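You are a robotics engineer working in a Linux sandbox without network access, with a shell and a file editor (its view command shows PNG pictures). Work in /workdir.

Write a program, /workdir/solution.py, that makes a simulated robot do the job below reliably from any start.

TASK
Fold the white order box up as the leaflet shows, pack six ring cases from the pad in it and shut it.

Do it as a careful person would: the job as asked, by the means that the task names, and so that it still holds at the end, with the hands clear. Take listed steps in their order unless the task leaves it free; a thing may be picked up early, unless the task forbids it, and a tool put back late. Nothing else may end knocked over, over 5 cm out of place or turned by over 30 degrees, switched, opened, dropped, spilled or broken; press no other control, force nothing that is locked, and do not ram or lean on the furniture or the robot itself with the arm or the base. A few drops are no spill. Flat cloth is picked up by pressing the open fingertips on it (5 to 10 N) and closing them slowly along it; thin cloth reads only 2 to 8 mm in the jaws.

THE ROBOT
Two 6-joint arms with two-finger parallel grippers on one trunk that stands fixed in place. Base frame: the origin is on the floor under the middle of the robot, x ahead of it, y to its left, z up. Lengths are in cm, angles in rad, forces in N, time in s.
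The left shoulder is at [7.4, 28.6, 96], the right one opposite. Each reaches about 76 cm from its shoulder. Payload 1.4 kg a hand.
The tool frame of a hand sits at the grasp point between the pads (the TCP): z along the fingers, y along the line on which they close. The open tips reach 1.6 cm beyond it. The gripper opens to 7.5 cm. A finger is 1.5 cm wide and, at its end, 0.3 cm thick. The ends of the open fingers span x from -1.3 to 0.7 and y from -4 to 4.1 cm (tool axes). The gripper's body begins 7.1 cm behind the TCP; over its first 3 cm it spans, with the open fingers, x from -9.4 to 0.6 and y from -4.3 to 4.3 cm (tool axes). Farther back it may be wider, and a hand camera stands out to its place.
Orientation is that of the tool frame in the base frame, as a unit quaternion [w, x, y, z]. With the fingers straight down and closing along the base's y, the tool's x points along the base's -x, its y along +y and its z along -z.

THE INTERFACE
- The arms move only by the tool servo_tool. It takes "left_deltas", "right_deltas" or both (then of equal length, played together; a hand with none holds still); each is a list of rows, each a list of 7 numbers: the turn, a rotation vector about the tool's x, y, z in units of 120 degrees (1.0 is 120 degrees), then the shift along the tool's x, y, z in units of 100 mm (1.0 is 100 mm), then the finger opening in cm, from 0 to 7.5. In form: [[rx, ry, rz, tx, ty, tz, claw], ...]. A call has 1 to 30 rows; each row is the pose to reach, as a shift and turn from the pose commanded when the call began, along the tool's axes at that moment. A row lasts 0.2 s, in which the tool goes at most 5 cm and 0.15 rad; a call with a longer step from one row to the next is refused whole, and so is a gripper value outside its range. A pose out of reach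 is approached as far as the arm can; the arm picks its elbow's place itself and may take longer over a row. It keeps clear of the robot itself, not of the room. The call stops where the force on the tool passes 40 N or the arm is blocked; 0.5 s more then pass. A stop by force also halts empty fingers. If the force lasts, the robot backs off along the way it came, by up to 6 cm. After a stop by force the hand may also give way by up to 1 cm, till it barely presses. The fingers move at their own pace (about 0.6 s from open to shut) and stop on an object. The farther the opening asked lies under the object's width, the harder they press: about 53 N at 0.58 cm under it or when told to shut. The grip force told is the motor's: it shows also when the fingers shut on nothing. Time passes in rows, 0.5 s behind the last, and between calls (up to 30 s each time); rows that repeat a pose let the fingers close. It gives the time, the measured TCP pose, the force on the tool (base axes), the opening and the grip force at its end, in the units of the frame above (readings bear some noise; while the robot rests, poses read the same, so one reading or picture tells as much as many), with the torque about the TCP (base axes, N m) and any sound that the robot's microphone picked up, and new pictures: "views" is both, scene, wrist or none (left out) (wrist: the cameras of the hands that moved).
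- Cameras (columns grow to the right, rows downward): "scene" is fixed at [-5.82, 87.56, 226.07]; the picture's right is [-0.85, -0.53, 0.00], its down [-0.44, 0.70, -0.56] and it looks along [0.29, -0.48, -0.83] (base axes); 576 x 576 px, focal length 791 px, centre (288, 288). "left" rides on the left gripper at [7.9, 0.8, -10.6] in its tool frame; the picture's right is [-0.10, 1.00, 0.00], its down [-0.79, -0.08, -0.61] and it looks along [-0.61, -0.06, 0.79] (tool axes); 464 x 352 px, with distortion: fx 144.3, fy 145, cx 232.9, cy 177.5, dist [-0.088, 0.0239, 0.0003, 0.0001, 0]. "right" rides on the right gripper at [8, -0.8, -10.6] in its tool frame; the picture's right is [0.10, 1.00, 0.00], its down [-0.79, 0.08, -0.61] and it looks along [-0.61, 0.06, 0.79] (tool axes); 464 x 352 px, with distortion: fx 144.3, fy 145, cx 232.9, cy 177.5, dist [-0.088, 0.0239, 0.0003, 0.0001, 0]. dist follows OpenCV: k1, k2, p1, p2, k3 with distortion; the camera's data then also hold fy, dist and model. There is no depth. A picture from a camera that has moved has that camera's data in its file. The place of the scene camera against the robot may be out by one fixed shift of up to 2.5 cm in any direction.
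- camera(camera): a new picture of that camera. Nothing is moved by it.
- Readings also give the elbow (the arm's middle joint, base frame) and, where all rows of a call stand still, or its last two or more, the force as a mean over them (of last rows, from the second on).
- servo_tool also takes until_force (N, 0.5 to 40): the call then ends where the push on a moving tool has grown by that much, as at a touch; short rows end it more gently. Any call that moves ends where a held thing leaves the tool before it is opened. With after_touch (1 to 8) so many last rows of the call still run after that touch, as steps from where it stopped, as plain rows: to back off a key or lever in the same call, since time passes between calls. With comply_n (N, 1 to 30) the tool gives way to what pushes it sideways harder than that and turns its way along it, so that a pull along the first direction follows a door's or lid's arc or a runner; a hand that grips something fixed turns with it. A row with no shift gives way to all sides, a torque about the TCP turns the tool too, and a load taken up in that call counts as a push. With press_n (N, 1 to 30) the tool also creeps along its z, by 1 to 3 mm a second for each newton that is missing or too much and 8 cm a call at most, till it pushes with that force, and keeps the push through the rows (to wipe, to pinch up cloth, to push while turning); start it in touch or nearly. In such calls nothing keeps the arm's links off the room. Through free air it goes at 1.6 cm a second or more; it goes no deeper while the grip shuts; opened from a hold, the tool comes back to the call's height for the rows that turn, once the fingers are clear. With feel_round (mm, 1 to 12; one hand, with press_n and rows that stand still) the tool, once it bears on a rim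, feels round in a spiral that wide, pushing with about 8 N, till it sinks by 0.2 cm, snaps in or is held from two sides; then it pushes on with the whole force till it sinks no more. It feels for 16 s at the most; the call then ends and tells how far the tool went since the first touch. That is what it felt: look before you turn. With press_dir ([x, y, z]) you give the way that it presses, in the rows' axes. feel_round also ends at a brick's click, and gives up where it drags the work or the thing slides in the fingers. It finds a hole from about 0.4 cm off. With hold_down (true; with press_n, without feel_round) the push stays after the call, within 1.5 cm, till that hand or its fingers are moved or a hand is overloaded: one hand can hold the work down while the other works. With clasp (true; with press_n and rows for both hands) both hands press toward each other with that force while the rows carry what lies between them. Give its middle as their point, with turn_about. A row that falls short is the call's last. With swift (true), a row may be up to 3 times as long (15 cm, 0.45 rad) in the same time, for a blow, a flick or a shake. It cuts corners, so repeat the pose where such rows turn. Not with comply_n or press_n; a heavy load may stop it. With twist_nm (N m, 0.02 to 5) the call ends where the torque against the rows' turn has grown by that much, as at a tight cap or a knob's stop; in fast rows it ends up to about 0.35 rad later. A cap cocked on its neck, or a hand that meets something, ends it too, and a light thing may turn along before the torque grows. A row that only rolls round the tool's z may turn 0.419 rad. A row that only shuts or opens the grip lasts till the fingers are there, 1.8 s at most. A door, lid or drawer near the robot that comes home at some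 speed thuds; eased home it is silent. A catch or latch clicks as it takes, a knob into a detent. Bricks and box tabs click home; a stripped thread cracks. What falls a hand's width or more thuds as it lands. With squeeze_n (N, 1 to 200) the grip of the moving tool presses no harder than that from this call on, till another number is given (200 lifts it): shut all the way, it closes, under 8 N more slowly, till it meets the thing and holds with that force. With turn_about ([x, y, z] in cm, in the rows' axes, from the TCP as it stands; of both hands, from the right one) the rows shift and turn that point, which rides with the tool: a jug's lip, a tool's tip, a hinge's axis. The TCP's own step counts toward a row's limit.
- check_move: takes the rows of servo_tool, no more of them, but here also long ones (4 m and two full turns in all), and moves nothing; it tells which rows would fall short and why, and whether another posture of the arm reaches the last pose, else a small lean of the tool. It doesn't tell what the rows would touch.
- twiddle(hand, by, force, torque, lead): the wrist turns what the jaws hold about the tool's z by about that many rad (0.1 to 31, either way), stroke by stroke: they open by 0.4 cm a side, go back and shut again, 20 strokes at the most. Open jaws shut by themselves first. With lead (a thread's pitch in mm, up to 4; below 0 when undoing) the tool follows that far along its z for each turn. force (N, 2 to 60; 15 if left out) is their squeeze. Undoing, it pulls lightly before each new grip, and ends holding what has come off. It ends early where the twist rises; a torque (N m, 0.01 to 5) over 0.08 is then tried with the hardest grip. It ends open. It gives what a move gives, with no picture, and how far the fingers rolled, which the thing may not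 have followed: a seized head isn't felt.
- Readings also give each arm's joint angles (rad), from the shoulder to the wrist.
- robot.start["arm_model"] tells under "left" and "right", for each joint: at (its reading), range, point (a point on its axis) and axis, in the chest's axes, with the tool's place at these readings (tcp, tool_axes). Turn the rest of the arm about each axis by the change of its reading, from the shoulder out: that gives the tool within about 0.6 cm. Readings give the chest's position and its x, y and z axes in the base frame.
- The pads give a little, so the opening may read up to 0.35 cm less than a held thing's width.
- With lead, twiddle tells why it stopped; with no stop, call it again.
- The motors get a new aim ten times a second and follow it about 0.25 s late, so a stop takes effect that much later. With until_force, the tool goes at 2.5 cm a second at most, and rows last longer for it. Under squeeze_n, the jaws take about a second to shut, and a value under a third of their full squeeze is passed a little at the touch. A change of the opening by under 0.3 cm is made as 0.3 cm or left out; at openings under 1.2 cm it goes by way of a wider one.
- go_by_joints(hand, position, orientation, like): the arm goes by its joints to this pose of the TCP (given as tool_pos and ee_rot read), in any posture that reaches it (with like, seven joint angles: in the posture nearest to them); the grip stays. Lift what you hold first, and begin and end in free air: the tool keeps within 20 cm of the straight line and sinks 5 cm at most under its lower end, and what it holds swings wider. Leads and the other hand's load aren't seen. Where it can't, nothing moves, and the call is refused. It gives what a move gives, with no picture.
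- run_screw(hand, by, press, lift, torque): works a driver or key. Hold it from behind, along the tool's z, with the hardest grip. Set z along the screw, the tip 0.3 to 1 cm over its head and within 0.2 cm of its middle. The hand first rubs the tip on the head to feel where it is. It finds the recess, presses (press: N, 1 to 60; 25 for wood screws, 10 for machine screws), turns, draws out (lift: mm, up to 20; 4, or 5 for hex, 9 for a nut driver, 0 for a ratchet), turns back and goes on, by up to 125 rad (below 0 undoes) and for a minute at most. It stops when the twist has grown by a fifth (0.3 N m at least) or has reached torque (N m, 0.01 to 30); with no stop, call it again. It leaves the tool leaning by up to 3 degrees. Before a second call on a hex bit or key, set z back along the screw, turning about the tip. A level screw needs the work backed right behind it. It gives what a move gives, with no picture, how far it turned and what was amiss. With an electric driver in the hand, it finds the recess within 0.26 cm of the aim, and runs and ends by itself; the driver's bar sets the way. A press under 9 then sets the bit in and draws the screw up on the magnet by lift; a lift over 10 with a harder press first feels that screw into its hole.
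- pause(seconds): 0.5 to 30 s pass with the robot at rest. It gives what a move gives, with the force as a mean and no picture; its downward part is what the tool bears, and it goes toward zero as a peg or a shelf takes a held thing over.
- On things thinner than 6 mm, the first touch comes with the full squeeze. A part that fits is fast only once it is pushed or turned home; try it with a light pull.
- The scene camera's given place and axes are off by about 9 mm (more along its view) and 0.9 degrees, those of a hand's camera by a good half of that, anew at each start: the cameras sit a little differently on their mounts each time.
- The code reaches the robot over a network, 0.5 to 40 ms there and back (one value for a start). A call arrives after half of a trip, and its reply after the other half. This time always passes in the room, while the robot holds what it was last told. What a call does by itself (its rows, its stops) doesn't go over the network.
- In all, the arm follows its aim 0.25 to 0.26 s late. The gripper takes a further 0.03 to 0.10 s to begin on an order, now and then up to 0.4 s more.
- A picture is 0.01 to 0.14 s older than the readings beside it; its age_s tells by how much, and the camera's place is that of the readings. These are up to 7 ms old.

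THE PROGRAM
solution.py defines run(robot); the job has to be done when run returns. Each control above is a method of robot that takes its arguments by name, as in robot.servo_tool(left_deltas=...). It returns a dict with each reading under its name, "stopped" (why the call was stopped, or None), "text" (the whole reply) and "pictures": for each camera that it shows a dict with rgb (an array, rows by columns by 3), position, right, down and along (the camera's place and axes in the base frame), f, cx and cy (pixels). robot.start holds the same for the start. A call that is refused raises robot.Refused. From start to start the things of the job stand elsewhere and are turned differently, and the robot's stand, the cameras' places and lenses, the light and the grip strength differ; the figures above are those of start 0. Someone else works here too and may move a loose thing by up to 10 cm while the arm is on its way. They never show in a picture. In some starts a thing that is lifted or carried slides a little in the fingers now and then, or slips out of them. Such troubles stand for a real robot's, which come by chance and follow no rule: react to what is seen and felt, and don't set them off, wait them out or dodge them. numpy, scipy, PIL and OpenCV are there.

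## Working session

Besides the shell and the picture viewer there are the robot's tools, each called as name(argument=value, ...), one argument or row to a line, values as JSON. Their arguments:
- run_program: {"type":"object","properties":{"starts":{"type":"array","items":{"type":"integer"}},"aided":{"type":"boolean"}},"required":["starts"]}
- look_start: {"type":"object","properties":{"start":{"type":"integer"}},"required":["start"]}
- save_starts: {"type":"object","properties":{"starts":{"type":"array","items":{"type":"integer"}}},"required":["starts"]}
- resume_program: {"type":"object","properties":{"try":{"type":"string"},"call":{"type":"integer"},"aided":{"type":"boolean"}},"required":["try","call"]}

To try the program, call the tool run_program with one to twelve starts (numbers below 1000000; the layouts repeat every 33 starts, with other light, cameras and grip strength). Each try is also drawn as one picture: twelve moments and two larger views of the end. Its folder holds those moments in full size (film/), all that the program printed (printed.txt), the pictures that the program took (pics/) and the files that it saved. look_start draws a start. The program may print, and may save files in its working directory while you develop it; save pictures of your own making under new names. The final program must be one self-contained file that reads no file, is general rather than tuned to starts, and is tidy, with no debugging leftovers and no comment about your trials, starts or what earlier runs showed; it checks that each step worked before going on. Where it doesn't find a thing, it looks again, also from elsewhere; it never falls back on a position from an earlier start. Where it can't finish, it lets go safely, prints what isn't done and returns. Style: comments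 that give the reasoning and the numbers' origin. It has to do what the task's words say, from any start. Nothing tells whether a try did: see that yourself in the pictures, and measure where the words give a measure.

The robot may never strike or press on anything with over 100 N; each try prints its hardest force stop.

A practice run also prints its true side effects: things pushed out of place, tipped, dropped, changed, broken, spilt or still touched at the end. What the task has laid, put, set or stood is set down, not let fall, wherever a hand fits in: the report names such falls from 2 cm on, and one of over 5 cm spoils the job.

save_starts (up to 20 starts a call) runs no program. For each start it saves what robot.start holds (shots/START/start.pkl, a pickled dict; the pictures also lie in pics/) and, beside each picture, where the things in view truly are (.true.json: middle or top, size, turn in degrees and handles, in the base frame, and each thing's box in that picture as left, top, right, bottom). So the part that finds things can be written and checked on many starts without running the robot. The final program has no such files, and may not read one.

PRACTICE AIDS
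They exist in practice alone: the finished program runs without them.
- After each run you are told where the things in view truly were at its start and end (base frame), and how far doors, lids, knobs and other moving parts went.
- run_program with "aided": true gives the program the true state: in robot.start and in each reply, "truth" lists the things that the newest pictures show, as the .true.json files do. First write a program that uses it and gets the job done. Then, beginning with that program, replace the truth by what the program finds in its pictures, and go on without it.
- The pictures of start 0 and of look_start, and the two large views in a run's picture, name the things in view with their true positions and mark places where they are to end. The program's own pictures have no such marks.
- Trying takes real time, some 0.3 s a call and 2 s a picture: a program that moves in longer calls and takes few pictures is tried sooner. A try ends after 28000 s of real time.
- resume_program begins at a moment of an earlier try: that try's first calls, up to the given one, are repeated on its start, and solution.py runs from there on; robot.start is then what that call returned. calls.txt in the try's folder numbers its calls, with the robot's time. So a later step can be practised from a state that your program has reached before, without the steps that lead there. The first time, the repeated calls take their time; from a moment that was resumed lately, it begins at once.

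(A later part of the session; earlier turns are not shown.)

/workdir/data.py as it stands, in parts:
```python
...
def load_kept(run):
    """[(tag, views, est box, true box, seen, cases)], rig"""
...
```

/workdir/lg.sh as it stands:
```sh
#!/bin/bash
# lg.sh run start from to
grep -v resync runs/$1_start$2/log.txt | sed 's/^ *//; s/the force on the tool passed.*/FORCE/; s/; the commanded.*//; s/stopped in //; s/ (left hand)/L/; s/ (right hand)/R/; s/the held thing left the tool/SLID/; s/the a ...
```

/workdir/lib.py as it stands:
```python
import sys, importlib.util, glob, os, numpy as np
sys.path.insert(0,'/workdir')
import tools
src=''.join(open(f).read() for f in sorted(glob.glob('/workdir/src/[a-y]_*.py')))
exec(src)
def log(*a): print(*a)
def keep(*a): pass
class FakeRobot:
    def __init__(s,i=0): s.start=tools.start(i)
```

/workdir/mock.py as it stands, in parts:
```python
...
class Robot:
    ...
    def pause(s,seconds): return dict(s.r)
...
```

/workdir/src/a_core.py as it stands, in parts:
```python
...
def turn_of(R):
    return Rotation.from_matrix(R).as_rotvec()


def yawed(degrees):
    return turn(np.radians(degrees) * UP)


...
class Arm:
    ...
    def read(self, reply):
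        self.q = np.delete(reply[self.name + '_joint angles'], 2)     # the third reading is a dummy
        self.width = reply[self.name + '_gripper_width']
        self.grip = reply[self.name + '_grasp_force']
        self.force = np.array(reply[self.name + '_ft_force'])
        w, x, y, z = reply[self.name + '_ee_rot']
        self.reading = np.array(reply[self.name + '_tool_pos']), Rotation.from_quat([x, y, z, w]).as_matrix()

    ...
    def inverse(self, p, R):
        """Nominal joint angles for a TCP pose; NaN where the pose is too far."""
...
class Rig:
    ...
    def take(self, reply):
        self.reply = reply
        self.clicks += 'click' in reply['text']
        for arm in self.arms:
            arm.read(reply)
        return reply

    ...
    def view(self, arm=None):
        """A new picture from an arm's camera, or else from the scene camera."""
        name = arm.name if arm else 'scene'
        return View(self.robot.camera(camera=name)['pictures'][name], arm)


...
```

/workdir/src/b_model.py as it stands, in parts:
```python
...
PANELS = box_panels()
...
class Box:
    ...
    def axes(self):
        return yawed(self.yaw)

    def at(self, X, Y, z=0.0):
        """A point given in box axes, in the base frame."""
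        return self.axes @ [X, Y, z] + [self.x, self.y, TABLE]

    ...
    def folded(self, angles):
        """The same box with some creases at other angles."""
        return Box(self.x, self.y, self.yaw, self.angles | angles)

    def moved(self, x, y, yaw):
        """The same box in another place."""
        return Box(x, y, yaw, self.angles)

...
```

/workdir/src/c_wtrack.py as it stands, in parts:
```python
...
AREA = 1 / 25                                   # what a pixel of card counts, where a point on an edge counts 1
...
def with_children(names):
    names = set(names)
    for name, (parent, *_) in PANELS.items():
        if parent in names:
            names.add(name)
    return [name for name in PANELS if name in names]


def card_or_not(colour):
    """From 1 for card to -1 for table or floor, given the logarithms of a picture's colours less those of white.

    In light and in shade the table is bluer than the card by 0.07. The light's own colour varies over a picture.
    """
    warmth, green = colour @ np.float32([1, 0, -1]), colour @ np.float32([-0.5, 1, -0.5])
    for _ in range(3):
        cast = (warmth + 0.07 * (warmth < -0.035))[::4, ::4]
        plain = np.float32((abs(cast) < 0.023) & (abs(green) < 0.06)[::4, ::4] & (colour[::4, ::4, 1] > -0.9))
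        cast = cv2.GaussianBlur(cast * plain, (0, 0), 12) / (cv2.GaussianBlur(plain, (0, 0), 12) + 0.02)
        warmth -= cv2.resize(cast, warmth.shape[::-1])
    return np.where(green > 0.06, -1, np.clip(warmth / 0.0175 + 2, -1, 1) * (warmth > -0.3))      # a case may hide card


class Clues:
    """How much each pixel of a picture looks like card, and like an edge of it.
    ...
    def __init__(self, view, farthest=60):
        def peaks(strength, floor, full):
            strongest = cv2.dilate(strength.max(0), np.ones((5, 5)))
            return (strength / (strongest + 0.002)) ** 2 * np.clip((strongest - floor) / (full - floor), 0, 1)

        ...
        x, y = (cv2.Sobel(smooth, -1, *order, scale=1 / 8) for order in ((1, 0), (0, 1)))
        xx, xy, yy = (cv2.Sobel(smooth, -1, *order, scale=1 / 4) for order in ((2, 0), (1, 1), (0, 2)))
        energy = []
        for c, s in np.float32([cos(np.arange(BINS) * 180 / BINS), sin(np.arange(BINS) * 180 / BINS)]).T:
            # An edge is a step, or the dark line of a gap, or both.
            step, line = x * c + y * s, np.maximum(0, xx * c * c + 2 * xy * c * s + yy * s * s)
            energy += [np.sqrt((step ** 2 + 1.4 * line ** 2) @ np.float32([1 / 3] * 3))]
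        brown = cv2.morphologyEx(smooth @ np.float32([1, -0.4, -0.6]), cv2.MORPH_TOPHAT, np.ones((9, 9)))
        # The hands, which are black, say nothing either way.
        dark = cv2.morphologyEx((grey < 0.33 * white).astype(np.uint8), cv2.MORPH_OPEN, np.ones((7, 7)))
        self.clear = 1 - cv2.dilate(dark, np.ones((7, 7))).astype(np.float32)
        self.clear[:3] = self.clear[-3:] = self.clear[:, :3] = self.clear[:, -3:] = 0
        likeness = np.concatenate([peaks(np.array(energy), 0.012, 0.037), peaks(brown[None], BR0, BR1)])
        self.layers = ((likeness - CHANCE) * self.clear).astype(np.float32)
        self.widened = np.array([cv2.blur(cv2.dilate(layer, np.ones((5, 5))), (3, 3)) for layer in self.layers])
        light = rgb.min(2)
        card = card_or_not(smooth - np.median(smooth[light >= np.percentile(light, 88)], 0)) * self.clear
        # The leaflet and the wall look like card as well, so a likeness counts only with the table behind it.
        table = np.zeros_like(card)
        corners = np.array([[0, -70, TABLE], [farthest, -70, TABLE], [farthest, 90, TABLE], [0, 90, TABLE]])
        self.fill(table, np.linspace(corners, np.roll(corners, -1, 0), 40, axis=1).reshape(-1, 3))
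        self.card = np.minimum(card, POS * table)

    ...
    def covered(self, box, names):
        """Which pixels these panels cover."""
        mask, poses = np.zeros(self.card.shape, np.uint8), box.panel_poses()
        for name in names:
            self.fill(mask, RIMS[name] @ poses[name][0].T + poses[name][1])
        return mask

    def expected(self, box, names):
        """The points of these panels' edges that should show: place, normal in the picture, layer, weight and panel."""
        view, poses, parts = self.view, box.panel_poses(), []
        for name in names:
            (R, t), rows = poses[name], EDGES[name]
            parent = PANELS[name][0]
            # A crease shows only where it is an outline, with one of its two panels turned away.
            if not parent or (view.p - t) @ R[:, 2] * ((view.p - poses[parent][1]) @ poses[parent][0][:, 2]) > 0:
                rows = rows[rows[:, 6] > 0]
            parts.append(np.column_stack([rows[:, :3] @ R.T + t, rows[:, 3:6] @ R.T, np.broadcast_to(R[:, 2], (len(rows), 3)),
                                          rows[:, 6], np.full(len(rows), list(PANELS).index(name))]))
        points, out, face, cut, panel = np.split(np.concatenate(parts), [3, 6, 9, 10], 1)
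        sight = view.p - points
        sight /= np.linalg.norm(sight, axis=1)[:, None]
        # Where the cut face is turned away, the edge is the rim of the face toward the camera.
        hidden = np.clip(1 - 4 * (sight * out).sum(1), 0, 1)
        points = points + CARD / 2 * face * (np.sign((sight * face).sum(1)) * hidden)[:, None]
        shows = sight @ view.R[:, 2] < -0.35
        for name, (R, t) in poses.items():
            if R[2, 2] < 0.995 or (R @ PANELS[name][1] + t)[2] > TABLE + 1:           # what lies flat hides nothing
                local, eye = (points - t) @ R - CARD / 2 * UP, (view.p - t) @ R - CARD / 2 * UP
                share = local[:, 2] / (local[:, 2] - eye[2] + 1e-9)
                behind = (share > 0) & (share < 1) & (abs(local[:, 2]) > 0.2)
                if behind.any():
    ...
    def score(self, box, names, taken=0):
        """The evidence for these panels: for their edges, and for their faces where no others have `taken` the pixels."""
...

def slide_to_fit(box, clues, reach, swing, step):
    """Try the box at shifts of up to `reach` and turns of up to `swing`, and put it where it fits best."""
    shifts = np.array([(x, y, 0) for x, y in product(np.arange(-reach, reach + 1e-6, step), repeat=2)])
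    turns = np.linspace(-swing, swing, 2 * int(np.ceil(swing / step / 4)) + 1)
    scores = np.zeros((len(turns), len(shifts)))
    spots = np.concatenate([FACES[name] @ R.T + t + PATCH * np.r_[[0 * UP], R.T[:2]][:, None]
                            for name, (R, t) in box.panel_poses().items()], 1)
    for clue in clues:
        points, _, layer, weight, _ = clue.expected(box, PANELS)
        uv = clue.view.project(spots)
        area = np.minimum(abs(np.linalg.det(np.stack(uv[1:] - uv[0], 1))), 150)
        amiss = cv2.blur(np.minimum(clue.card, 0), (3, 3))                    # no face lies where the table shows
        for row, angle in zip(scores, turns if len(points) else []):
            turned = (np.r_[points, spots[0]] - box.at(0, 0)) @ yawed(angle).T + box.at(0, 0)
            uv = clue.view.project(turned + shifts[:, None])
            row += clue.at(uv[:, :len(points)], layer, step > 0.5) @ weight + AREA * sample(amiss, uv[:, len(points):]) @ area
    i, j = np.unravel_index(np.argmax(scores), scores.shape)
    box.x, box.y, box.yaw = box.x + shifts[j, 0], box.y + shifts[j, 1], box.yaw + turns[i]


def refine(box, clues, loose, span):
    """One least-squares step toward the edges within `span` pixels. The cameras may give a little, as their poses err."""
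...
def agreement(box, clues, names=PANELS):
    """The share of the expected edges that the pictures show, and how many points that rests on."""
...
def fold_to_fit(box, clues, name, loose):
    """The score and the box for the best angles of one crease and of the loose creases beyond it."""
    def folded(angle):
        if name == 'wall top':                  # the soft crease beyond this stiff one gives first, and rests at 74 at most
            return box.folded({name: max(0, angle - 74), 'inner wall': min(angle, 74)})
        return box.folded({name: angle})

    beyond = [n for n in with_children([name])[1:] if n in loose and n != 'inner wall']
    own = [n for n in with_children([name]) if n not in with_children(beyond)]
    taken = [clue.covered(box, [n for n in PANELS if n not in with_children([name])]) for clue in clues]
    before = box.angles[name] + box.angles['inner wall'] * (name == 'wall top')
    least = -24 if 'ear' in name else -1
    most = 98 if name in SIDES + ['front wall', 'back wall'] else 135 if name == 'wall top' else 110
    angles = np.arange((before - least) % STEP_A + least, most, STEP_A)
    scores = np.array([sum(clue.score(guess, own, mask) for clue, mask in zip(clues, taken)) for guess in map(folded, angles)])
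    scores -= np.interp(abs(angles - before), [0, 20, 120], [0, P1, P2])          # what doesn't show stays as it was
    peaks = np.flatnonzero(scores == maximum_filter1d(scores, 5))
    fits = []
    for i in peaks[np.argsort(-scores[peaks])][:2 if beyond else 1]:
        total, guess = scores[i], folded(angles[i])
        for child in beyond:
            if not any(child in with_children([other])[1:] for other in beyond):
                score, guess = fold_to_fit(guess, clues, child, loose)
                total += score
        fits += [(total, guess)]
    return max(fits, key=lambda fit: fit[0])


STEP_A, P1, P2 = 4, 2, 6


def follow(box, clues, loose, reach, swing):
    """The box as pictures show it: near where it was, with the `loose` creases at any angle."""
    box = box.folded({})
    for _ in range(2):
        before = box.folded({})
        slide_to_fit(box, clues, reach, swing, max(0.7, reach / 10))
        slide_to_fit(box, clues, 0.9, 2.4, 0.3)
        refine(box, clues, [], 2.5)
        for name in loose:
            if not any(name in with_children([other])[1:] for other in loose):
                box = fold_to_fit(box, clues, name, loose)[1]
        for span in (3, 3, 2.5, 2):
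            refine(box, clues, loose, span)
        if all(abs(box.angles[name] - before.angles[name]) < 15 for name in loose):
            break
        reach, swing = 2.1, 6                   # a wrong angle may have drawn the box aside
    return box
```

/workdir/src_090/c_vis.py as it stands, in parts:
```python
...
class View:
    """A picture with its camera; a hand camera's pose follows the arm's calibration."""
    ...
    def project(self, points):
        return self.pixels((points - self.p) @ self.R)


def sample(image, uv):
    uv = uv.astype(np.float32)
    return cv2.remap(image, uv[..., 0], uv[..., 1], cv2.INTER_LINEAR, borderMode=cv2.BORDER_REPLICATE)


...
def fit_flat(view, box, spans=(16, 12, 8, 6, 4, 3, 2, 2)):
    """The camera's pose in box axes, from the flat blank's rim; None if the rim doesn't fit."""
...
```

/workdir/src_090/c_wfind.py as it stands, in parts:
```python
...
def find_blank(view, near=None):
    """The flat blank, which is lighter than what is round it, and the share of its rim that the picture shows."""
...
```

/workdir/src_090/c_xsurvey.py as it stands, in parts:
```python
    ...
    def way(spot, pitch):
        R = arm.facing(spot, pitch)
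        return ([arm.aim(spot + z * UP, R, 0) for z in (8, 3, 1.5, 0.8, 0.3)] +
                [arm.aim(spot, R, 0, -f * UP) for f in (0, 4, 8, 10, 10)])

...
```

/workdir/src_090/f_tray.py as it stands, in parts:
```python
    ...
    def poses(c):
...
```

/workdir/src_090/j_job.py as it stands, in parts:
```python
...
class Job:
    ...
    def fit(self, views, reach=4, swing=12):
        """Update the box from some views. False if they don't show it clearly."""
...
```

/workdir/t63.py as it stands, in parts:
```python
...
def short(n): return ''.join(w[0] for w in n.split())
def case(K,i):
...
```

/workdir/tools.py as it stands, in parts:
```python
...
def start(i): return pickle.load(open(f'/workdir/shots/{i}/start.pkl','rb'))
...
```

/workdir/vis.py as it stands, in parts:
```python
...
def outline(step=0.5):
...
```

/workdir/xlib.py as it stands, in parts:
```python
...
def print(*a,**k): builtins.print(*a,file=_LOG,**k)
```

View /workdir/tmp/a.png

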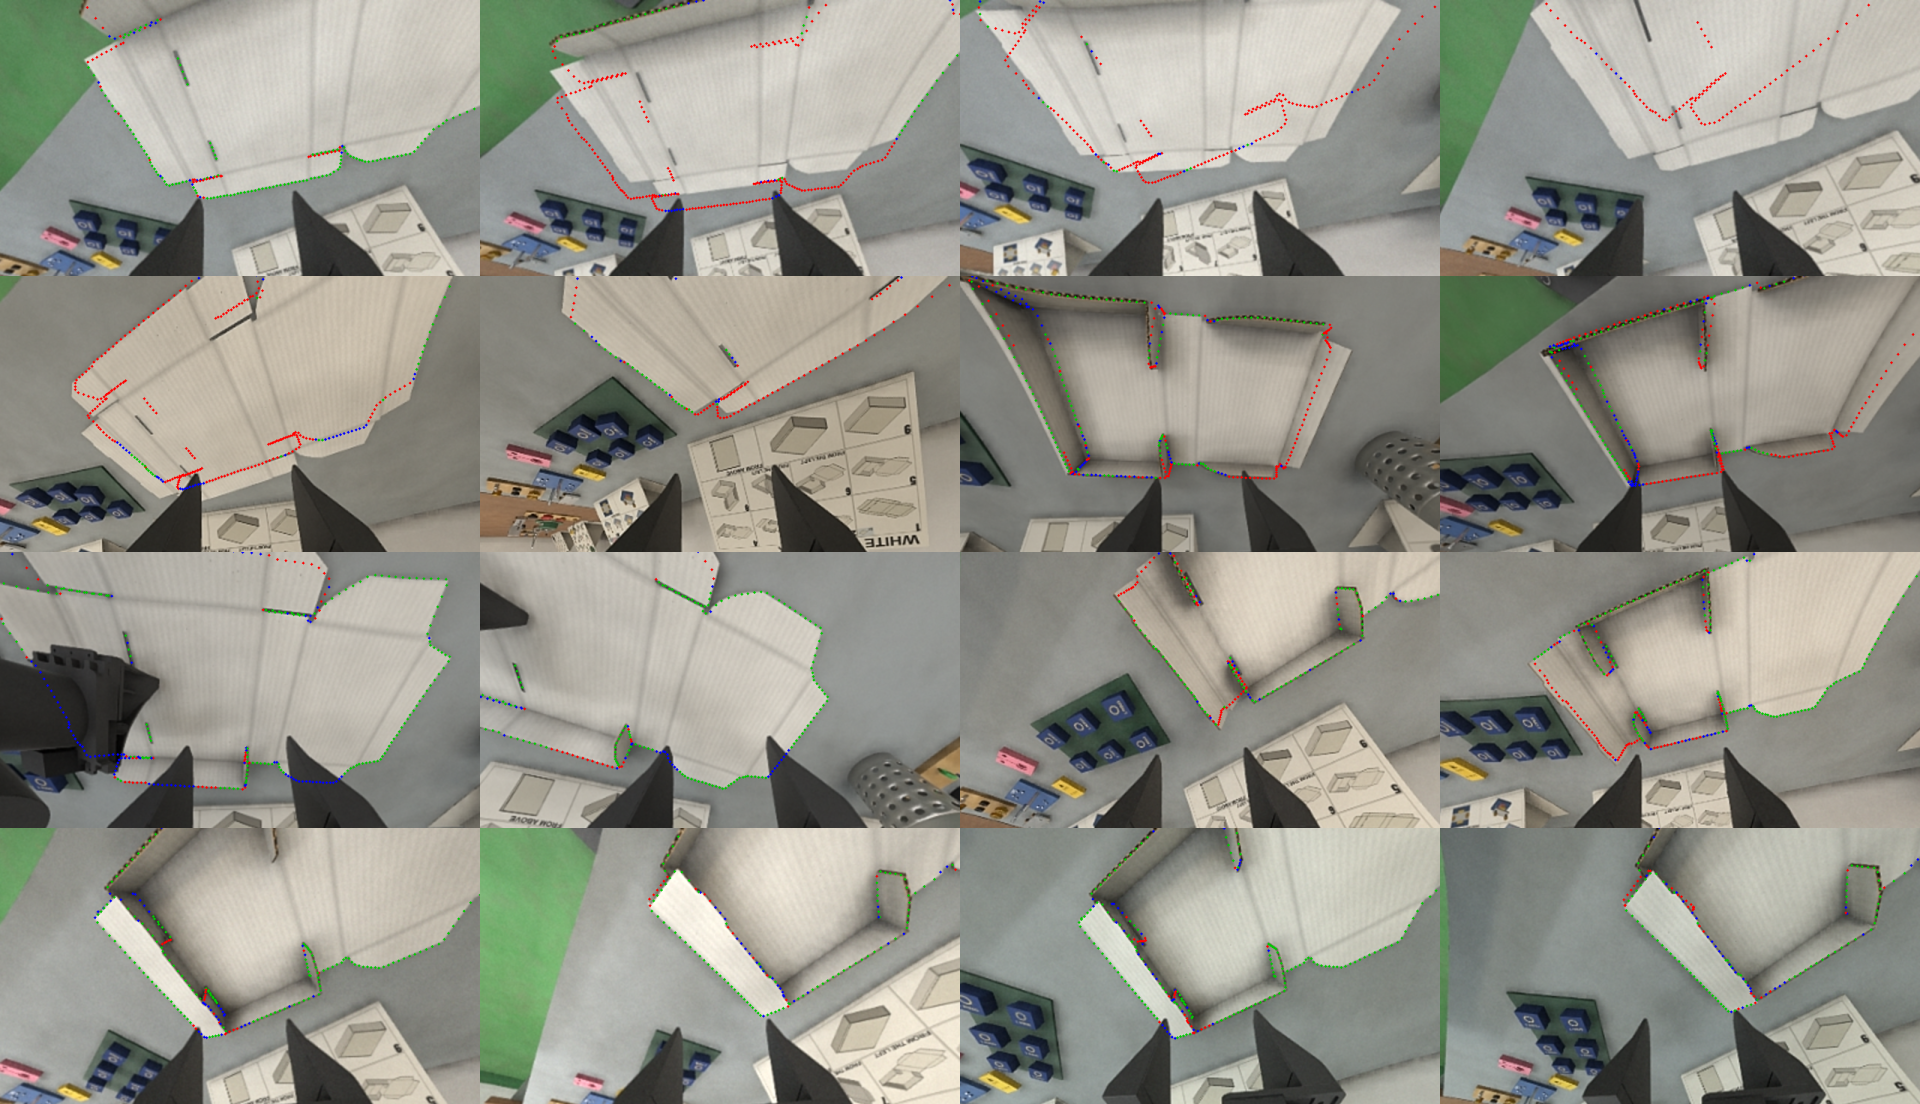

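```bash
cd /workdir; ./lg.sh 090 46 1 20 170; echo; ./lg.sh 090 33 1 26 170; cat > t69.py <<'E'
exec(open('/workdir/data.py').read())
for run in ('090_start46','090_start33'):
    K,rig=load_kept(run)
    for i,(tag,views,est,T,seen,_) in enumerate(K[:14]):
        if tag!='look': continue
        for v in views:
            b=find_blank(v,T)[0]; f=fit_flat(v,b) or fit_flat(v,T)
            if f: print(run[-2:],i,v.p.round(0),'rot',np.degrees(turn_of(T.axes@f[0]@v.R.T)).round(1),'pos',(T.at(*f[1])-v.p).round(1),'age',round(v.data.get('age_s',0),2), 'dcal',np.degrees(turn_of(v.R@np.column_stack([v.data['right'],v.data['down'],v.data['along']]).T)).round(1))
E
python3 t69.py
```

```text
survey [8, 9] 2 [2. 2. 1. 1. 2. 3. 1. 1. 3. 2. 1. 2. 1. 2. 1. 2. 2.] 1.67 edge 28.5
pad [[42.29999923706055, -38.0], [57.099998474121094, -41.400001525878906], [62.5, -17.5], [47.70000076293945, -14.100000381469727]]
DONE finding the things
place 49.63 8.22 1.25 -> 41.0 14 -8
#79/76s BAD 0.27/362 at 51.8 7.4 3 err 2.5 -0.6 1.8 ls=2 rs=4(-0) iw=15(0)
#79/76s BAD 0.27/361 at 51.8 7.4 3 err 2.5 -0.6 1.8 ls=2 rs=4(-0) iw=17(0)
#85/79s see 0.73/323 at 49.6 8.0 1 err 0.3 0.0 0.1 ls=2 rs=1 iw=2?
#85/79s carry
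#85/79s lift left side
STOP row 12L: FORCE
#95/94s BAD 0.41/365 at 50.3 7.9 1 err 0.2 -0.1 -0.1 ls=1 rs=1 iw=3?
#95/94s BAD 0.41/365 at 50.3 7.8 1 err 0.2 -0.2 -0.2 ls=0 rs=1 iw=3?
#101/98s BAD 0.32/329 at 51.1 7.5 0 err 1.0 -0.5 -0.6 ls=2 rs=1 iw=3(0)
#101/98s BAD 0.23/339 at 52.6 8.6 4 err 2.5 0.6 2.8 ls=5(0) rs=-14(0) iw=9(0)
#107/102s BAD 0.24/314 at 46.8 9.1 0 err -3.3 1.1 -1.0 ls=1 rs=-6(0) iw=-4?
#107/102s BAD 0.32/302 at 47.9 10.0 3 err -2.2 2.0 2.1 ls=-10(0) rs=42(0) iw=-8?
#113/106s BAD 0.42/272 at 50.7 8.5 0 err 0.6 0.5 -0.5 ls=2 rs=1 iw=5(0)
#113/106s BAD 0.32/313 at 55.5 8.5 1 err 5.4 0.5 -0.1 ls=6(0) rs=76(0) iw=6(0)

survey [5, 9] 2 [2. 1. 1. 1. 2. 4. 4. 1. 2. 2. 2. 2. 1. 5.] 2.77 edge 32.5
pad [[42.70000076293945, -28.200000762939453], [52.20000076293945, -39.70000076293945], [70.5999984741211, -24.299999237060547], [61.099998474121094, -12.899999618530273]
DONE finding the things
place 51.81 15.0 22.27 -> 43.5 14 -16
#80/78s BAD 0.39/361 at 52.6 15.1 22 err 0.9 0.2 0.4 ls=7(0) rs=4(-0) iw=6(0)
#80/78s BAD 0.40/360 at 52.5 15.1 22 err 0.8 0.2 0.3 ls=8(0) rs=5(-0) iw=7(0)
#86/82s see 0.72/336 at 52.3 14.8 22 err 0.6 -0.1 0.1 ls=5(0) rs=3(-0) iw=5?
#86/82s carry
#86/82s lift left side
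#96/96s see 0.68/362 at 52.6 14.7 22 err 0.6 -0.2 0.4 ls=14(12) rs=2 iw=4?
place 52.63 14.72 22.38 -> 43.5 14 -16
#98/100s carry
#109/120s see 0.63/433 at 44.8 14.1 -15 err 0.5 -0.1 0.7 ls=37(44) rs=2 iw=4?
#111/124s overbend left side
pressed 42 [-6.2  2.2 31.2] w 0.5 f 17 true 128 mv [ 4.4 -0.3]
#123/153s see 0.61/483 at 45.8 13.7 -15 err 0.8 -0.2 0.6 ls=66(71) rs=2 iw=6? lfe=-1? lbe=0
#123/153s overbend left side
pressed 40 [-6.   2.6 29.2] w 0.2 f 18 true 120 mv [ 4.6 -0.4]
#135/178s BAD 0.42/491 at 46.6 13.1 -16 err 0.5 -0.4 0.5 ls=77(71) rs=3 iw=5? lfe=2 lbe=-1
#135/178s BAD 0.43/496 at 46.9 13.1 -15 err 0.8 -0.4 0.6 ls=71 rs=3 iw=6? lfe=0 lbe=-1
#141/182s BAD 0.42/437 at 42.8 13.7 -15 err -3.3 0.2 1.0 ls=90(71) rs=-4(1) iw=-4(0) lfe=-0 lbe=1?
#141/182s BAD 0.42/439 at 42.7 13.8 -15 err -3.4 0.3 0.9 ls=91(71) rs=-3(1) iw=-2 lfe=0 lbe=1?
#147/187s BAD 0.39/391 at 43.1 13.7 -15 err -3.0 0.2 0.8 ls=89(71) rs=-3(1) iw=0? lfe=2(-0) lbe=0
#147/187s BAD 0.39/391 at 43.1 13.7 -15 err -3.0 0.2 0.7 ls=89(71) rs=-3(1) iw=1? lfe=3(-0) lbe=0
#153/192s see 0.62/476 at 47.0 13.5 -15 err 0.9 0.0 0.7 ls=65(71) rs=3 iw=10(0) lfe=1 lbe=-0?
#153/192s overbend left side
46 1 [43. 17. 99.] rot [-1.7 -4.8 -0.2] pos [ 0.5 -0.4  1.9] age 0.1 dcal [ 0.5 -5.3 -0.8]
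46 1 [40. 10. 98.] rot [ 1.1  1.5 -0.2] pos [-0.8  0.  -0.5] age 0.08 dcal [-0.7 -5.1 -0.3]
46 2 [ 43.   8. 100.] rot [ 0.2  0.1 -0.1] pos [-0.4  0.1 -0.1] age 0.09 dcal [-0.8 -5.2 -0.2]
46 2 [ 40.  20. 103.] rot [ 0.1  0.1 -0.2] pos [-0.4 -0.2 -0.2] age 0.08 dcal [ 0.6 -5.3 -0.8]
46 3 [40.  9. 98.] rot [ 0.5 -0.2  0.5] pos [-0.5 -0.3 -0.1] age 0.07 dcal [-0.7 -5.2 -0.4]
46 3 [43. 17. 99.] rot [-1.4 -4.7  0.2] pos [ 0.4 -0.5  1.3] age 0.1 dcal [ 0.3 -5.2 -0.8]
46 4 [ 43.   7. 100.] rot [ 0.7 -0.2  0.7] pos [-0.9 -0.1 -0.2] age 0.09 dcal [-0.7 -5.2 -0.2]
46 5 [43. 11. 97.] rot [-3.8  6.7 -6.1] pos [ 0.4  7.1 -0.3] age 0.09 dcal [-0.4 -5.3 -0. ]
46 5 [ 41.  15. 101.] rot [-1.4 -3.4 -0.1] pos [ 0.3 -0.5  1. ] age 0.09 dcal [ 0.1 -5.4 -0.7]
46 6 [ 42.  22. 103.] rot [1.  3.5 0.3] pos [-1.5  0.1 -1.9] age 0.09 dcal [ 0.9 -5.2 -0.4]
46 6 [ 40.   6. 101.] rot [ 0.6 -0.4  0.3] pos [-0.7 -0.4 -0.3] age 0.08 dcal [-1.2 -5.2  0.1]
33 1 [42. 14. 99.] rot [ 0.2  0.7 -0.4] pos [-0.2 -0.  -0.3] age 0.02 dcal [ 2.5  5.3 -2. ]
33 2 [ 45.  12. 101.] rot [0.7 0.4 0.1] pos [-0.6  0.  -0.4] age 0.04 dcal [ 3.1  5.  -2. ]
33 2 [ 42.  25. 103.] rot [ 0.   0.3 -0.3] pos [-0.3 -0.2 -0.2] age 0.04 dcal [ 1.2  5.7 -1.9]
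33 3 [ 43.  14. 100.] rot [ 0.8  0.7 -0.7] pos [-0.7  0.1 -0.7] age 0.04 dcal [ 2.5  5.2 -2. ]
33 3 [46. 22. 99.] rot [ 0.5 -0.5 -0. ] pos [-0.7 -0.2 -0.5] age 0.03 dcal [ 1.5  5.7 -2. ]
33 4 [ 35.  14. 100.] rot [ 0.4  0.1 -0.8] pos [-0.4 -0.  -0.3] age 0.03 dcal [ 3.1  5.  -1.8]
33 4 [ 40.  21. 102.] rot [ 0.  -0.1 -0.1] pos [-0.2  0.1 -0.2] age 0.03 dcal [ 1.3  5.8 -2. ]
33 5 [ 36.  14. 100.] rot [ 0.4  0.6 -0.5] pos [-0.2  0.  -0.2] age 0.05 dcal [ 3.1  4.9 -2. ]
33 5 [ 41.  21. 102.] rot [ 0.3  0.2 -0.3] pos [-0.3 -0.1 -0.3] age 0.04 dcal [ 1.1  5.8 -1.9]
33 6 [ 37.  14. 100.] rot [ 0.4  0.5 -0.6] pos [-0.1  0.1 -0.1] age 0.02 dcal [ 3.   5.1 -1.9]
33 6 [ 42.  21. 102.] rot [ 0.7  1.8 -0.4] pos [-0.6  0.  -0.8] age 0.04 dcal [ 1.2  5.9 -2. ]
33 7 [ 36.  24. 104.] rot [-0.5 -2.4 -0.8] pos [ 0.5 -0.3  1. ] age 0.04 dcal [ 1.4  5.7 -1.8]
33 7 [ 40.  11. 103.] rot [ 0.5  0.4 -0.7] pos [-0.5 -0.1 -0.4] age 0.05 dcal [ 3.2  4.9 -2. ]
33 8 [ 41.  15. 102.] rot [ 0.6  0.7 -0.8] pos [-0.3  0.  -0.3] age 0.05 dcal [ 2.4  5.2 -1.9]
33 8 [ 36.  20. 102.] rot [-0.5 -1.8 -1. ] pos [ 0.6 -0.3  0.8] age 0.05 dcal [ 2.   5.5 -1.9]
33 9 [ 40.  26. 106.] rot [-0.1  0.3 -0.6] pos [-0.2 -0.1 -0.1] age 0.05 dcal [ 0.7  5.9 -2. ]
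33 9 [ 37.   9. 106.] rot [ 0.7  1.  -0.9] pos [-0.2 -0.  -0.3] age 0.03 dcal [ 3.5  4.7 -2. ]
33 10 [ 38.  14. 100.] rot [ 0.4  0.7 -0.5] pos [-0.2  0.1 -0.1] age 0.03 dcal [ 2.9  5.  -1.9]
33 10 [ 44.  21. 101.] rot [ 0.4  0.5 -0.4] pos [-0.7  0.1 -0.6] age 0.04 dcal [ 1.2  5.8 -1.9]
33 11 [ 39.  13. 100.] rot [ 0.5  0.5 -0.1] pos [-0.2  0.1 -0.2] age 0.02 dcal [ 2.9  4.9 -2. ]
33 12 [ 42.  10. 103.] rot [ 0.9  1.2 -0.3] pos [-0.8  0.2 -0.7] age 0.03 dcal [ 3.2  4.8 -2. ]
33 13 [ 45.  13. 101.] rot [ 0.3 -0.1 -0.3] pos [-1.5  0.4 -1. ] age 0.04 dcal [ 2.7  5.1 -1.9]
33 13 [ 38.  19. 101.] rot [-1.6 -4.8 -0.4] pos [ 2.6 -1.2  2.5] age 0.03 dcal [ 2.   5.5 -1.9]
```

```bash
cd /workdir; ls runs/090_start46; sed -n 72,80p runs/090_start46/calls.txt | cut -c1-260; ls runs/090_start46/pics | tail -30 | tr '\n' ' '
```

```text
calls.txt
film
film.png
kept.pkl
log.txt
pics
printed.txt
solution.py
states.pkl
72 70.2 s servo_tool
73 71.5 s servo_tool
74 72.0 s check_move
75 74.3 s servo_tool
76 74.3 s camera
77 74.3 s check_move
78 75.5 s servo_tool
79 75.5 s camera
80 77.1 s check_move
070_right.json 070_right.png 079_right.json 079_right.png 083_right.json 083_right.png 089_left.json 089_left.png 092_left.json 092_left.png 095_left.json 095_left.png 099_left.json 099_left.png 108_left.json 108_left.png 111_left.json 111_left.png 114_left.json 114_left.png 118_left.json 118_left.png 121_left.json 121_left.png 124_left.json 124_left.png 128_left.json 128_left.png 131_left.json 131_left.png 
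```

```bash
cd /workdir; python3 - <<'E'
exec(open('/workdir/data.py').read())
# infer joint angles of each look view from the raw camera pose, list next to its error
import json
for run in ('090_start46','090_start33'):
    K,rig=load_kept(run); arm=rig.left
    pic=rig.robot.start['pictures']['left']; v0=View(pic,arm)
    for i,(tag,views,est,T,seen,_) in enumerate(K[:14]):
        if tag!='look' or (run[-1]=='3' and i<6): continue
        for v in views:
            Rr=np.column_stack([v.data['right'],v.data['down'],v.data['along']]); R=Rr@v0.on_tool[0].T; p=np.array(v.data['position'])-R@v0.on_tool[1]
            q=arm.inverse(p,R)
            b=find_blank(v,T)[0]; f=fit_flat(v,b) or fit_flat(v,T)
            print(run[-2:],i,q.round(2),np.degrees(turn_of(T.axes@f[0]@v.R.T)).round(1)[1] if f else None)
E
grep -n "camera" -B1 runs/090_start46/calls.txt | tail -42 | awk '{printf "%s %s; ", $2,$4}'
```

```text
46 1 [ 0.32  1.09  0.45  1.43  1.54 -0.  ] -4.8
46 1 [ 0.52  0.93  0.75  1.18  1.53 -0.01] 1.5
46 2 [ 0.53  0.98  0.57  1.14  1.53 -0.01] 0.1
46 2 [ 0.29  0.88  0.68  1.45  1.54 -0.  ] 0.1
46 3 [ 0.52  0.95  0.71  1.22  1.54 -0.  ] -0.2
46 3 [0.32 1.12 0.38 1.46 1.54 0.  ] -4.7
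46 4 [ 0.29  0.88  0.65  1.47  1.54 -0.  ] None
46 4 [ 0.53  0.97  0.56  1.13  1.53 -0.01] -0.2
46 5 [ 0.46  0.78  1.    0.87  1.53 -0.01] 6.7
46 5 [ 0.39  1.02  0.49  1.51  1.54 -0.01] -3.4
46 6 [0.21 0.74 0.86 1.19 1.54 0.  ] 3.5
46 6 [ 0.61  0.74  0.92  0.94  1.52 -0.01] -0.4
33 6 [0.52 0.58 1.3  0.95 1.58 0.07] 0.5
33 6 [0.28 0.86 0.86 1.33 1.58 0.05] 1.8
33 7 [0.23 0.39 1.4  1.04 1.58 0.05] -2.4
33 7 [0.54 0.76 0.86 1.14 1.58 0.07] 0.4
33 8 [0.44 0.82 0.83 1.25 1.58 0.06] 0.7
33 8 [0.35 0.45 1.42 0.97 1.58 0.06] -1.8
33 9 [0.14 0.62 1.   1.27 1.58 0.04] 0.3
33 9 [0.64 0.8  0.69 1.34 1.58 0.07] 1.0
33 10 [0.51 0.64 1.21 0.98 1.58 0.07] 0.7
33 10 [0.27 0.94 0.72 1.35 1.58 0.05] 0.5
33 11 [0.51 0.68 1.14 1.01 1.58 0.07] 0.5
33 11 [0.28 1.01 0.57 1.3  1.58 0.05] None
33 12 [0.23 0.48 1.29 1.06 1.58 0.05] None
33 12 [0.53 0.92 0.56 1.27 1.58 0.06] 1.2
33 13 [0.44 1.02 0.46 1.27 1.58 0.06] -0.1
33 13 [0.35 0.55 1.29 1.01 1.58 0.05] -4.8
 ; 67.8 servo_tool; 67.8 camera;  ; 69.2 servo_tool; 69.2 camera;  ; 74.3 servo_tool; 74.3 camera;  ; 75.5 servo_tool; 75.5 camera;  ; 78.0 servo_tool; 78.0 camera;  ; 79.4 servo_tool; 79.4 camera;  ; 93.0 servo_tool; 93.0 camera;  ; 94.3 servo_tool; 94.3 camera;  ; 96.8 servo_tool; 96.9 camera;  ; 98.2 servo_tool; 98.2 camera;  ; 100.9 servo_tool; 100.9 camera;  ; 102.0 servo_tool; 102.1 camera;  ; 104.7 servo_tool; 104.7 camera;  ; 106.5 servo_tool; 106.5 camera; 
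```

```bash
cd /workdir; python3 - <<'E'
s=open('src/c_wtrack.py').read()
s=s.replace("""        # The hands, which are black, say nothing either way.
        dark = cv2.morphologyEx((grey < 0.33 * white).astype(np.uint8), cv2.MORPH_OPEN, np.ones((7, 7)))
""","""        light = rgb.min(2)
        colour = smooth - np.median(smooth[light >= np.percentile(light, 88)], 0)
        # The hands, which are black, say nothing either way.
        dark = (grey < 0.33 * white) & (np.ptp(cv2.blur(colour, (5, 5)), axis=2) < 0.16)
        dark = cv2.morphologyEx(np.uint8(dark), cv2.MORPH_OPEN, np.ones((7, 7)))
""")
s=s.replace("""        light = rgb.min(2)
        card = card_or_not(smooth - np.median(smooth[light >= np.percentile(light, 88)], 0)) * self.clear
""","""        card = card_or_not(colour) * self.clear
""")
s=s.replace("""            # A crease shows only where it is an outline, with one of its two panels turned away.
            if not parent or (view.p - t) @ R[:, 2] * ((view.p - poses[parent][1]) @ poses[parent][0][:, 2]) > 0:
                rows = rows[rows[:, 6] > 0]
""","""            # A crease shows where one of its two panels is turned away, or as a ridge.
            inside = [(view.p - poses[n][1]) @ poses[n][0][:, 2] > 0 for n in (name, parent or name)]
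            if all(inside) or not any(inside) and box.angles[name] < 50:
                rows = rows[rows[:, 6] > 0]
""")
s=s.replace("hidden = np.clip(1 - 4 * (sight * out).sum(1), 0, 1)","hidden = np.clip(1 - 4 * (sight * out).sum(1) * cut[:, 0], 0, 1)")
s=s.replace("""        points, _, layer, weight, _ = clue.expected(box, PANELS)
        uv = clue.view.project(spots)
        area = np.minimum(abs(np.linalg.det(np.stack(uv[1:] - uv[0], 1))), 150)
        amiss = cv2.blur(np.minimum(clue.card, 0), (3, 3))                    # no face lies where the table shows
        for row, angle in zip(scores, turns if len(points) else []):
            turned = (np.r_[points, spots[0]] - box.at(0, 0)) @ yawed(angle).T + box.at(0, 0)
            uv = clue.view.project(turned + shifts[:, None])
            row += clue.at(uv[:, :len(points)], layer, step > 0.5) @ weight + AREA * sample(amiss, uv[:, len(points):]) @ area
""","""        points, normal, layer, weight, _ = clue.expected(box, PANELS)
        if not len(points):
            continue
        uv = clue.view.project(spots)
        area = AREA * np.minimum(abs(np.linalg.det(np.stack(uv[1:] - uv[0], 1))), 150)
        # Edges aside, no face lies where the table shows, and no card shows just outside the outline.
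        on_table, on_card = (cv2.blur(np.maximum(0, sign * clue.card), (3, 3)) for sign in (-1, 1))
        left, right = sample(clue.covered(box, PANELS), clue.view.project(points) + [3 * normal, -3 * normal])
        outward = 3 * normal * (right - left.astype(int))[:, None]
        for row, angle in zip(scores, turns):
            turned = (np.r_[points, spots[0]] - box.at(0, 0)) @ yawed(angle).T + box.at(0, 0)
            edges, faces = np.split(clue.view.project(turned + shifts[:, None]), [len(points)], 1)
            row += (clue.at(edges, layer, step > 0.5) @ weight - sample(on_table, faces) @ area -
                    OUT * sample(on_card, edges + outward) @ (weight * (left != right)))
""")
s=s.replace("STEP_A, P1, P2 = 4, 2, 6","STEP_A, P1, P2, OUT = 4, 2, 6, 1.5")
s=s.replace("""    for i in peaks[np.argsort(-scores[peaks])][:2 if beyond else 1]:
""","""    peaks = peaks[np.argsort(-scores[peaks])]
    for i in {*peaks[:2], np.argmin(abs(angles - before))} if beyond else peaks[:1]:
""")
open('src/c_wtrack.py','w').write(s)
s=open('src/a_core.py').read()
s=s.replace("""        name = arm.name if arm else 'scene'
""","""        for _ in range(8 if arm else 0):        # the soft arm swings on after a move, and a picture is a little old
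            before = arm.q
            self.take(self.robot.pause(seconds=0.5))
            if abs(arm.q - before).max() < 0.004:
                break
        name = arm.name if arm else 'scene'
""")
open('src/a_core.py','w').write(s)
E
export OMP_NUM_THREADS=1 OPENBLAS_NUM_THREADS=1; time python3 t63.py -v;  python3 t63.py -v OFF=2
```

```text
100 share [0.15 0.44 0.64] spill [0.   0.01 0.18] time [1.1 2.6] pos [0.28 0.71 8.79]
fw 7 -0.6/3.8/1 | iw 61 1.7/4.1/1 | bw 6 -2.5/3.0/0 | l 3 3.0/3.4/0 | lf 12 0.8/1.7/0 | ls 77 0.3/5.5/6 | lfe 46 0.4/4.6/4 | lbe 45 0.0/4.8/3 | llw 9 0.9/3.4/0 | rs 77 0.8/2.3/1 | rfe 46 1.0/5.7/3 | rbe 35 0.5/3.1/2 | rlw 9 -0.1/2.0/0 | 
87t33 24 0.68 0.2 0.008 {rfe: (3, -4)}
87t39 28 0.66 0.4 0.002 {ls: (45, 17)}
87t39 32 0.63 0.4 0.002 {ls: (49, 17)}
87t39 36 0.68 0.3 0.001 {ls: (25, 17)}
87t52 12 0.64 0.1 0.000 {lfe: (-13, -2)}
90t33 8 0.41 0.7 0.034 {ls: (44, 71)}
90t33 12 0.15 8.8 0.045 {ls: (80, 71), rs: (21, 1)}
90t39 24 0.65 0.1 0.000 {rfe: (95, 86)}
90t41 24 0.62 0.4 0.002 {lfe: (97, 88)}
90t44 28 0.44 1.2 0.003 {lbe: (107, 94), rbe: (101, 92)}
90t46 4 0.27 0.8 0.005 {ls: (70, 0)}
90t52 16 0.40 1.6 0.008 {iw: (28, 21), lfe: (102, 87), lbe: (82, 96), rfe: (100, 86), rbe: (81, 95)}
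90t52 24 0.62 0.1 0.002 {fw: (56, 48)}
90t56 16 0.66 0.2 0.000 {lfe: (97, 88), lbe: (0, 96)}
105 share [0.35 0.51 0.66] spill [0.   0.01 0.19] time [1.1 2.4] pos [0.29 0.7  1.87]
fw 7 0.4/3.9/1 | iw 59 1.1/3.7/2 | bw 5 -1.9/2.9/0 | l 3 2.6/3.0/0 | lf 9 -0.1/8.2/1 | ls 84 0.5/4.0/3 | lfe 46 0.3/2.0/1 | lbe 45 0.2/1.7/3 | llw 8 0.5/16.4/3 | rs 84 0.8/3.1/5 | rfe 40 0.5/4.2/3 | rbe 36 0.3/4.1/1 | rlw 8 0.1/2.9/0 | 
87t33 18 0.69 0.2 0.005 {rs: (38, 28)}
87t33 22 0.65 0.4 0.007 {rs: (4, 80), rfe: (6, -4)}
87t33 26 0.69 0.1 0.009 {rfe: (5, -4)}
87t39 26 0.68 0.4 0.001 {ls: (25, 18)}
87t39 34 0.68 0.3 0.001 {ls: (29, 17)}
87t46 22 0.65 0.2 0.003 {rs: (19, 71)}
87t46 26 0.66 0.1 0.004 {rs: (21, 71)}
90t33 14 0.67 0.9 0.002 {}
90t39 30 0.65 0.5 0.002 {llw: (12, 0)}
90t39 50 0.58 0.1 0.000 {lbe: (0, 94)}
90t41 14 0.47 1.4 0.006 {iw: (40, 17), rs: (5, 68), rfe: (10, -8)}
90t41 26 0.61 0.2 0.000 {iw: (116, 107)}
90t41 30 0.59 0.4 0.001 {llw: (12, 0)}
90t41 42 0.35 1.9 0.122 {lf: (22, 52), lbe: (81, 94), llw: (48, 22)}
90t41 46 0.58 0.2 0.003 {lbe: (-3, 94)}
90t44 30 0.44 0.9 0.002 {rbe: (99, 92)}
90t46 2 0.61 0.3 0.192 {ls: (53, 0)}
90t52 26 0.63 0.1 0.003 {fw: (55, 48)}
90t56 18 0.64 0.3 0.001 {lfe: (97, 88)}
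real	1m5.100s
user	2m3.440s
sys	0m0.725s
```

```bash
cd /workdir; cat > t70.py <<'E'
exec(open('/workdir/t63.py').read().split("if __name__")[0])
for a in sys.argv[1:]:
    if ':' not in a: continue
    run,i=a.split(':'); K,rig=load_kept(run); views,T,seen,loose,prior=case(K,int(i))
    clues=[Clues(v) for v in views]
    sc=lambda b:sum(c.score(b,PANELS) for c in clues)
    e=lambda b:np.round([b.x-T.x,b.y-T.y,b.yaw-T.yaw],1)
    b=prior.folded({}); print(a,e(b),{short(n):round(prior.angles[n]-T.angles[n]) for n in loose})
    slide_to_fit(b,clues,4,12,.7); print(' coarse',e(b),round(sc(b)))
    slide_to_fit(b,clues,.9,2.4,.3); print(' fine',e(b),round(sc(b)))
    refine(b,clues,[],2.5); print(' ref',e(b),round(sc(b)),[c.view.nudge.round(2).tolist() for c in clues])
    for B in (prior,T): print('  along y',[round(sc(B.moved(T.x+.2,T.y+d,T.yaw))) for d in np.arange(-.6,2,.3)])
E
python3 t70.py 090_start44:28 090_start52:16 090_start41:14
```

```text
090_start44:28 [-1.4  0.2 -0.7] {'bw': -3, 'l': 2, 'lf': 6, 'lbe': -94, 'rbe': -7}
 coarse [ 0.2  0.4 -0.7] 1329
 fine [0.5 1.3 0.5] 1362
 ref [0.5 1.3 0.6] 1408 [[0.0, 0.0, 0.0, 0.07, 0.03, -0.01], [0.0, 0.0, -0.0, -0.07, -0.03, -0.0]]
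  along y [1278, 1314, 1363, 1409, 1370, 1352, 1342, 1292, 1229]
  along y [1305, 1357, 1435, 1498, 1455, 1364, 1304, 1267, 1208]
090_start52:16 [-0.7  0.8  3.1] {'fw': 6, 'wt': 0, 'iw': 11, 'ls': -2, 'lfe': 3, 'lbe': -2, 'rs': -85, 'rfe': -4, 'rbe': 1}
 coarse [ 0.2 -1.8  0.7] 964
 fine [ 0.2 -1.8 -0.5] 971
 ref [ 0.3 -1.8 -0.6] 998 [[0.0, -0.0, -0.0, 0.05, -0.04, 0.02], [-0.0, -0.0, 0.0, -0.05, 0.04, 0.09]]
  along y [986, 1007, 970, 932, 897, 865, 837, 814, 785]
  along y [1134, 1219, 1190, 1088, 1013, 979, 943, 912, 888]
090_start41:14 [ 0.8 -1.2 -4.7] {'wt': 0, 'iw': -18, 'ls': -2, 'lfe': 7, 'lbe': 0, 'rs': 18, 'rfe': 6, 'rbe': -5}
 coarse [ 1.7 -0.3  0.1] 1208
 fine [ 1.7 -0.3 -1.1] 1217
 ref [ 1.7 -0.2 -1. ] 1238 [[0.0, 0.0, 0.0, -0.04, 0.0, -0.01], [0.0, -0.0, -0.0, 0.04, -0.0, -0.01]]
  along y [1109, 1127, 1129, 1128, 1120, 1106, 1096, 1084, 1075]
  along y [1146, 1188, 1212, 1214, 1181, 1156, 1141, 1128, 1113]
```

```bash
cd /workdir; python3 - <<'E'
s=open('src/c_wtrack.py').read()
s=s.replace('''def slide_to_fit(box, clues, reach, swing, step):
    """Try the box at shifts of up to `reach` and turns of up to `swing`, and put it where it fits best."""''','''def slide_to_fit(box, clues, reach, swing, step):
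    """Try the box at shifts of up to `reach` and turns of up to `swing`. Gives distinct places, the best first."""''')
s=s.replace("""    i, j = np.unravel_index(np.argmax(scores), scores.shape)
    box.x, box.y, box.yaw = box.x + shifts[j, 0], box.y + shifts[j, 1], box.yaw + turns[i]
""","""    for _ in range(3):
        i, j = np.unravel_index(np.argmax(scores), scores.shape)
        scores[:, np.linalg.norm(shifts - shifts[j], axis=1) < 2.5 * step] = -np.inf
        yield box.moved(box.x + shifts[j, 0], box.y + shifts[j, 1], box.yaw + turns[i])
""")
i=s.index('def follow(')
s=s[:i]+'''def follow(box, clues, loose, reach, swing):
    """The box as pictures show it: near where it was, with the `loose` creases at any angle."""
    def score(guess):
        return sum(clue.score(guess, PANELS) for clue in clues)

    fits = []
    for _ in range(2):                          # a wrong angle may have drawn the box aside the first time
        rough = next(slide_to_fit(box, clues, reach, swing, max(0.8, reach / 10)))
        guesses = list(slide_to_fit(rough, clues, 1.4, 2.8, 0.35))
        for guess, span in product(guesses, (3, 2.5)):
            refine(guess, clues, [], span)
        for guess in sorted(guesses, key=score, reverse=True):
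            for name in loose:
                if not any(name in with_children([other])[1:] for other in loose):
                    guess = fold_to_fit(guess, clues, name, loose)[1]
            for span in (3, 3, 2.5, 2):
                refine(guess, clues, loose, span)
            fits += [(score(guess), agreement(guess, clues)[0], guess)]
            _, share, best = max(fits, key=lambda fit: fit[0])
            if share > SURE:
                return best
        box = box.moved(best.x, best.y, best.yaw).folded(best.angles)
    return best


SURE = 0.58
'''
open('src/c_wtrack.py','w').write(s)
E
export OMP_NUM_THREADS=1 OPENBLAS_NUM_THREADS=1; time python3 t63.py -v;  python3 t63.py -v OFF=2
```

```text
100 share [0.11 0.38 0.64] spill [0.   0.01 0.18] time [1.1 5.1] pos [0.26 0.59 7.03]
fw 7 -0.8/3.5/0 | iw 61 1.6/3.6/3 | bw 6 -2.6/4.2/0 | l 3 3.5/3.8/0 | lf 12 1.0/2.3/0 | ls 77 0.3/4.6/5 | lfe 46 0.4/3.2/3 | lbe 45 0.0/4.0/1 | llw 9 1.1/6.8/1 | rs 77 0.6/2.5/3 | rfe 46 0.8/4.9/1 | rbe 35 0.4/1.9/0 | rlw 9 -0.1/3.4/0 | 
87t39 28 0.66 0.3 0.002 {ls: (48, 17)}
87t39 32 0.66 0.4 0.001 {iw: (10, 20), ls: (33, 17)}
87t44 16 0.62 0.2 0.006 {rfe: (-15, -5)}
87t52 12 0.64 0.1 0.000 {lfe: (-11, -2)}
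87t56 16 0.64 0.3 0.002 {rs: (7, 80)}
90t33 8 0.11 0.7 0.044 {ls: (46, 71)}
90t33 12 0.20 7.0 0.010 {iw: (128, 0), ls: (87, 71), rs: (-6, 1)}
90t41 24 0.65 0.2 0.002 {lfe: (97, 88)}
90t41 44 0.68 0.9 0.004 {llw: (9, 21)}
90t46 4 0.16 1.0 0.016 {iw: (34, 0), ls: (79, 0), rs: (42, 0)}
90t56 16 0.66 0.2 0.000 {lfe: (97, 88), lbe: (0, 96)}
105 share [0.32 0.51 0.66] spill [0.   0.01 0.19] time [1.  4.9] pos [0.27 0.67 1.12]
fw 7 -0.9/4.8/1 | iw 59 1.2/3.7/2 | bw 5 -1.6/3.5/0 | l 3 2.5/3.3/0 | lf 9 -0.2/3.0/0 | ls 84 0.5/3.6/3 | lfe 46 0.5/1.8/1 | lbe 45 0.2/1.8/1 | llw 8 -0.5/12.8/3 | rs 84 0.8/3.3/5 | rfe 40 0.7/4.5/2 | rbe 36 0.3/4.3/0 | rlw 8 0.2/1.9/0 | 
87t33 18 0.67 0.0 0.006 {rs: (39, 28)}
87t33 22 0.61 0.3 0.012 {rs: (10, 80), rfe: (6, -4)}
87t33 26 0.69 0.1 0.010 {rs: (24, 68)}
87t39 26 0.68 0.4 0.001 {ls: (25, 18)}
87t39 34 0.67 0.3 0.001 {ls: (29, 17)}
87t46 22 0.63 0.3 0.004 {rs: (21, 71), rfe: (3, -5)}
87t46 26 0.66 0.1 0.004 {rs: (21, 71)}
87t52 10 0.63 0.2 0.001 {lfe: (6, -2)}
90t33 14 0.67 1.0 0.002 {}
90t39 30 0.65 0.5 0.002 {llw: (12, 0)}
90t41 14 0.61 1.0 0.001 {iw: (26, 17)}
90t41 26 0.61 0.5 0.001 {iw: (115, 107)}
90t41 30 0.59 0.4 0.001 {llw: (13, 0)}
90t41 42 0.62 1.1 0.001 {llw: (8, 22)}
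90t44 38 0.40 0.9 0.001 {}
90t44 46 0.58 0.6 0.000 {lbe: (0, 94)}
90t46 2 0.61 0.3 0.192 {ls: (54, 0)}
90t52 26 0.63 0.1 0.003 {fw: (55, 48)}
real	1m7.886s
user	2m12.875s
sys	0m0.792s
```

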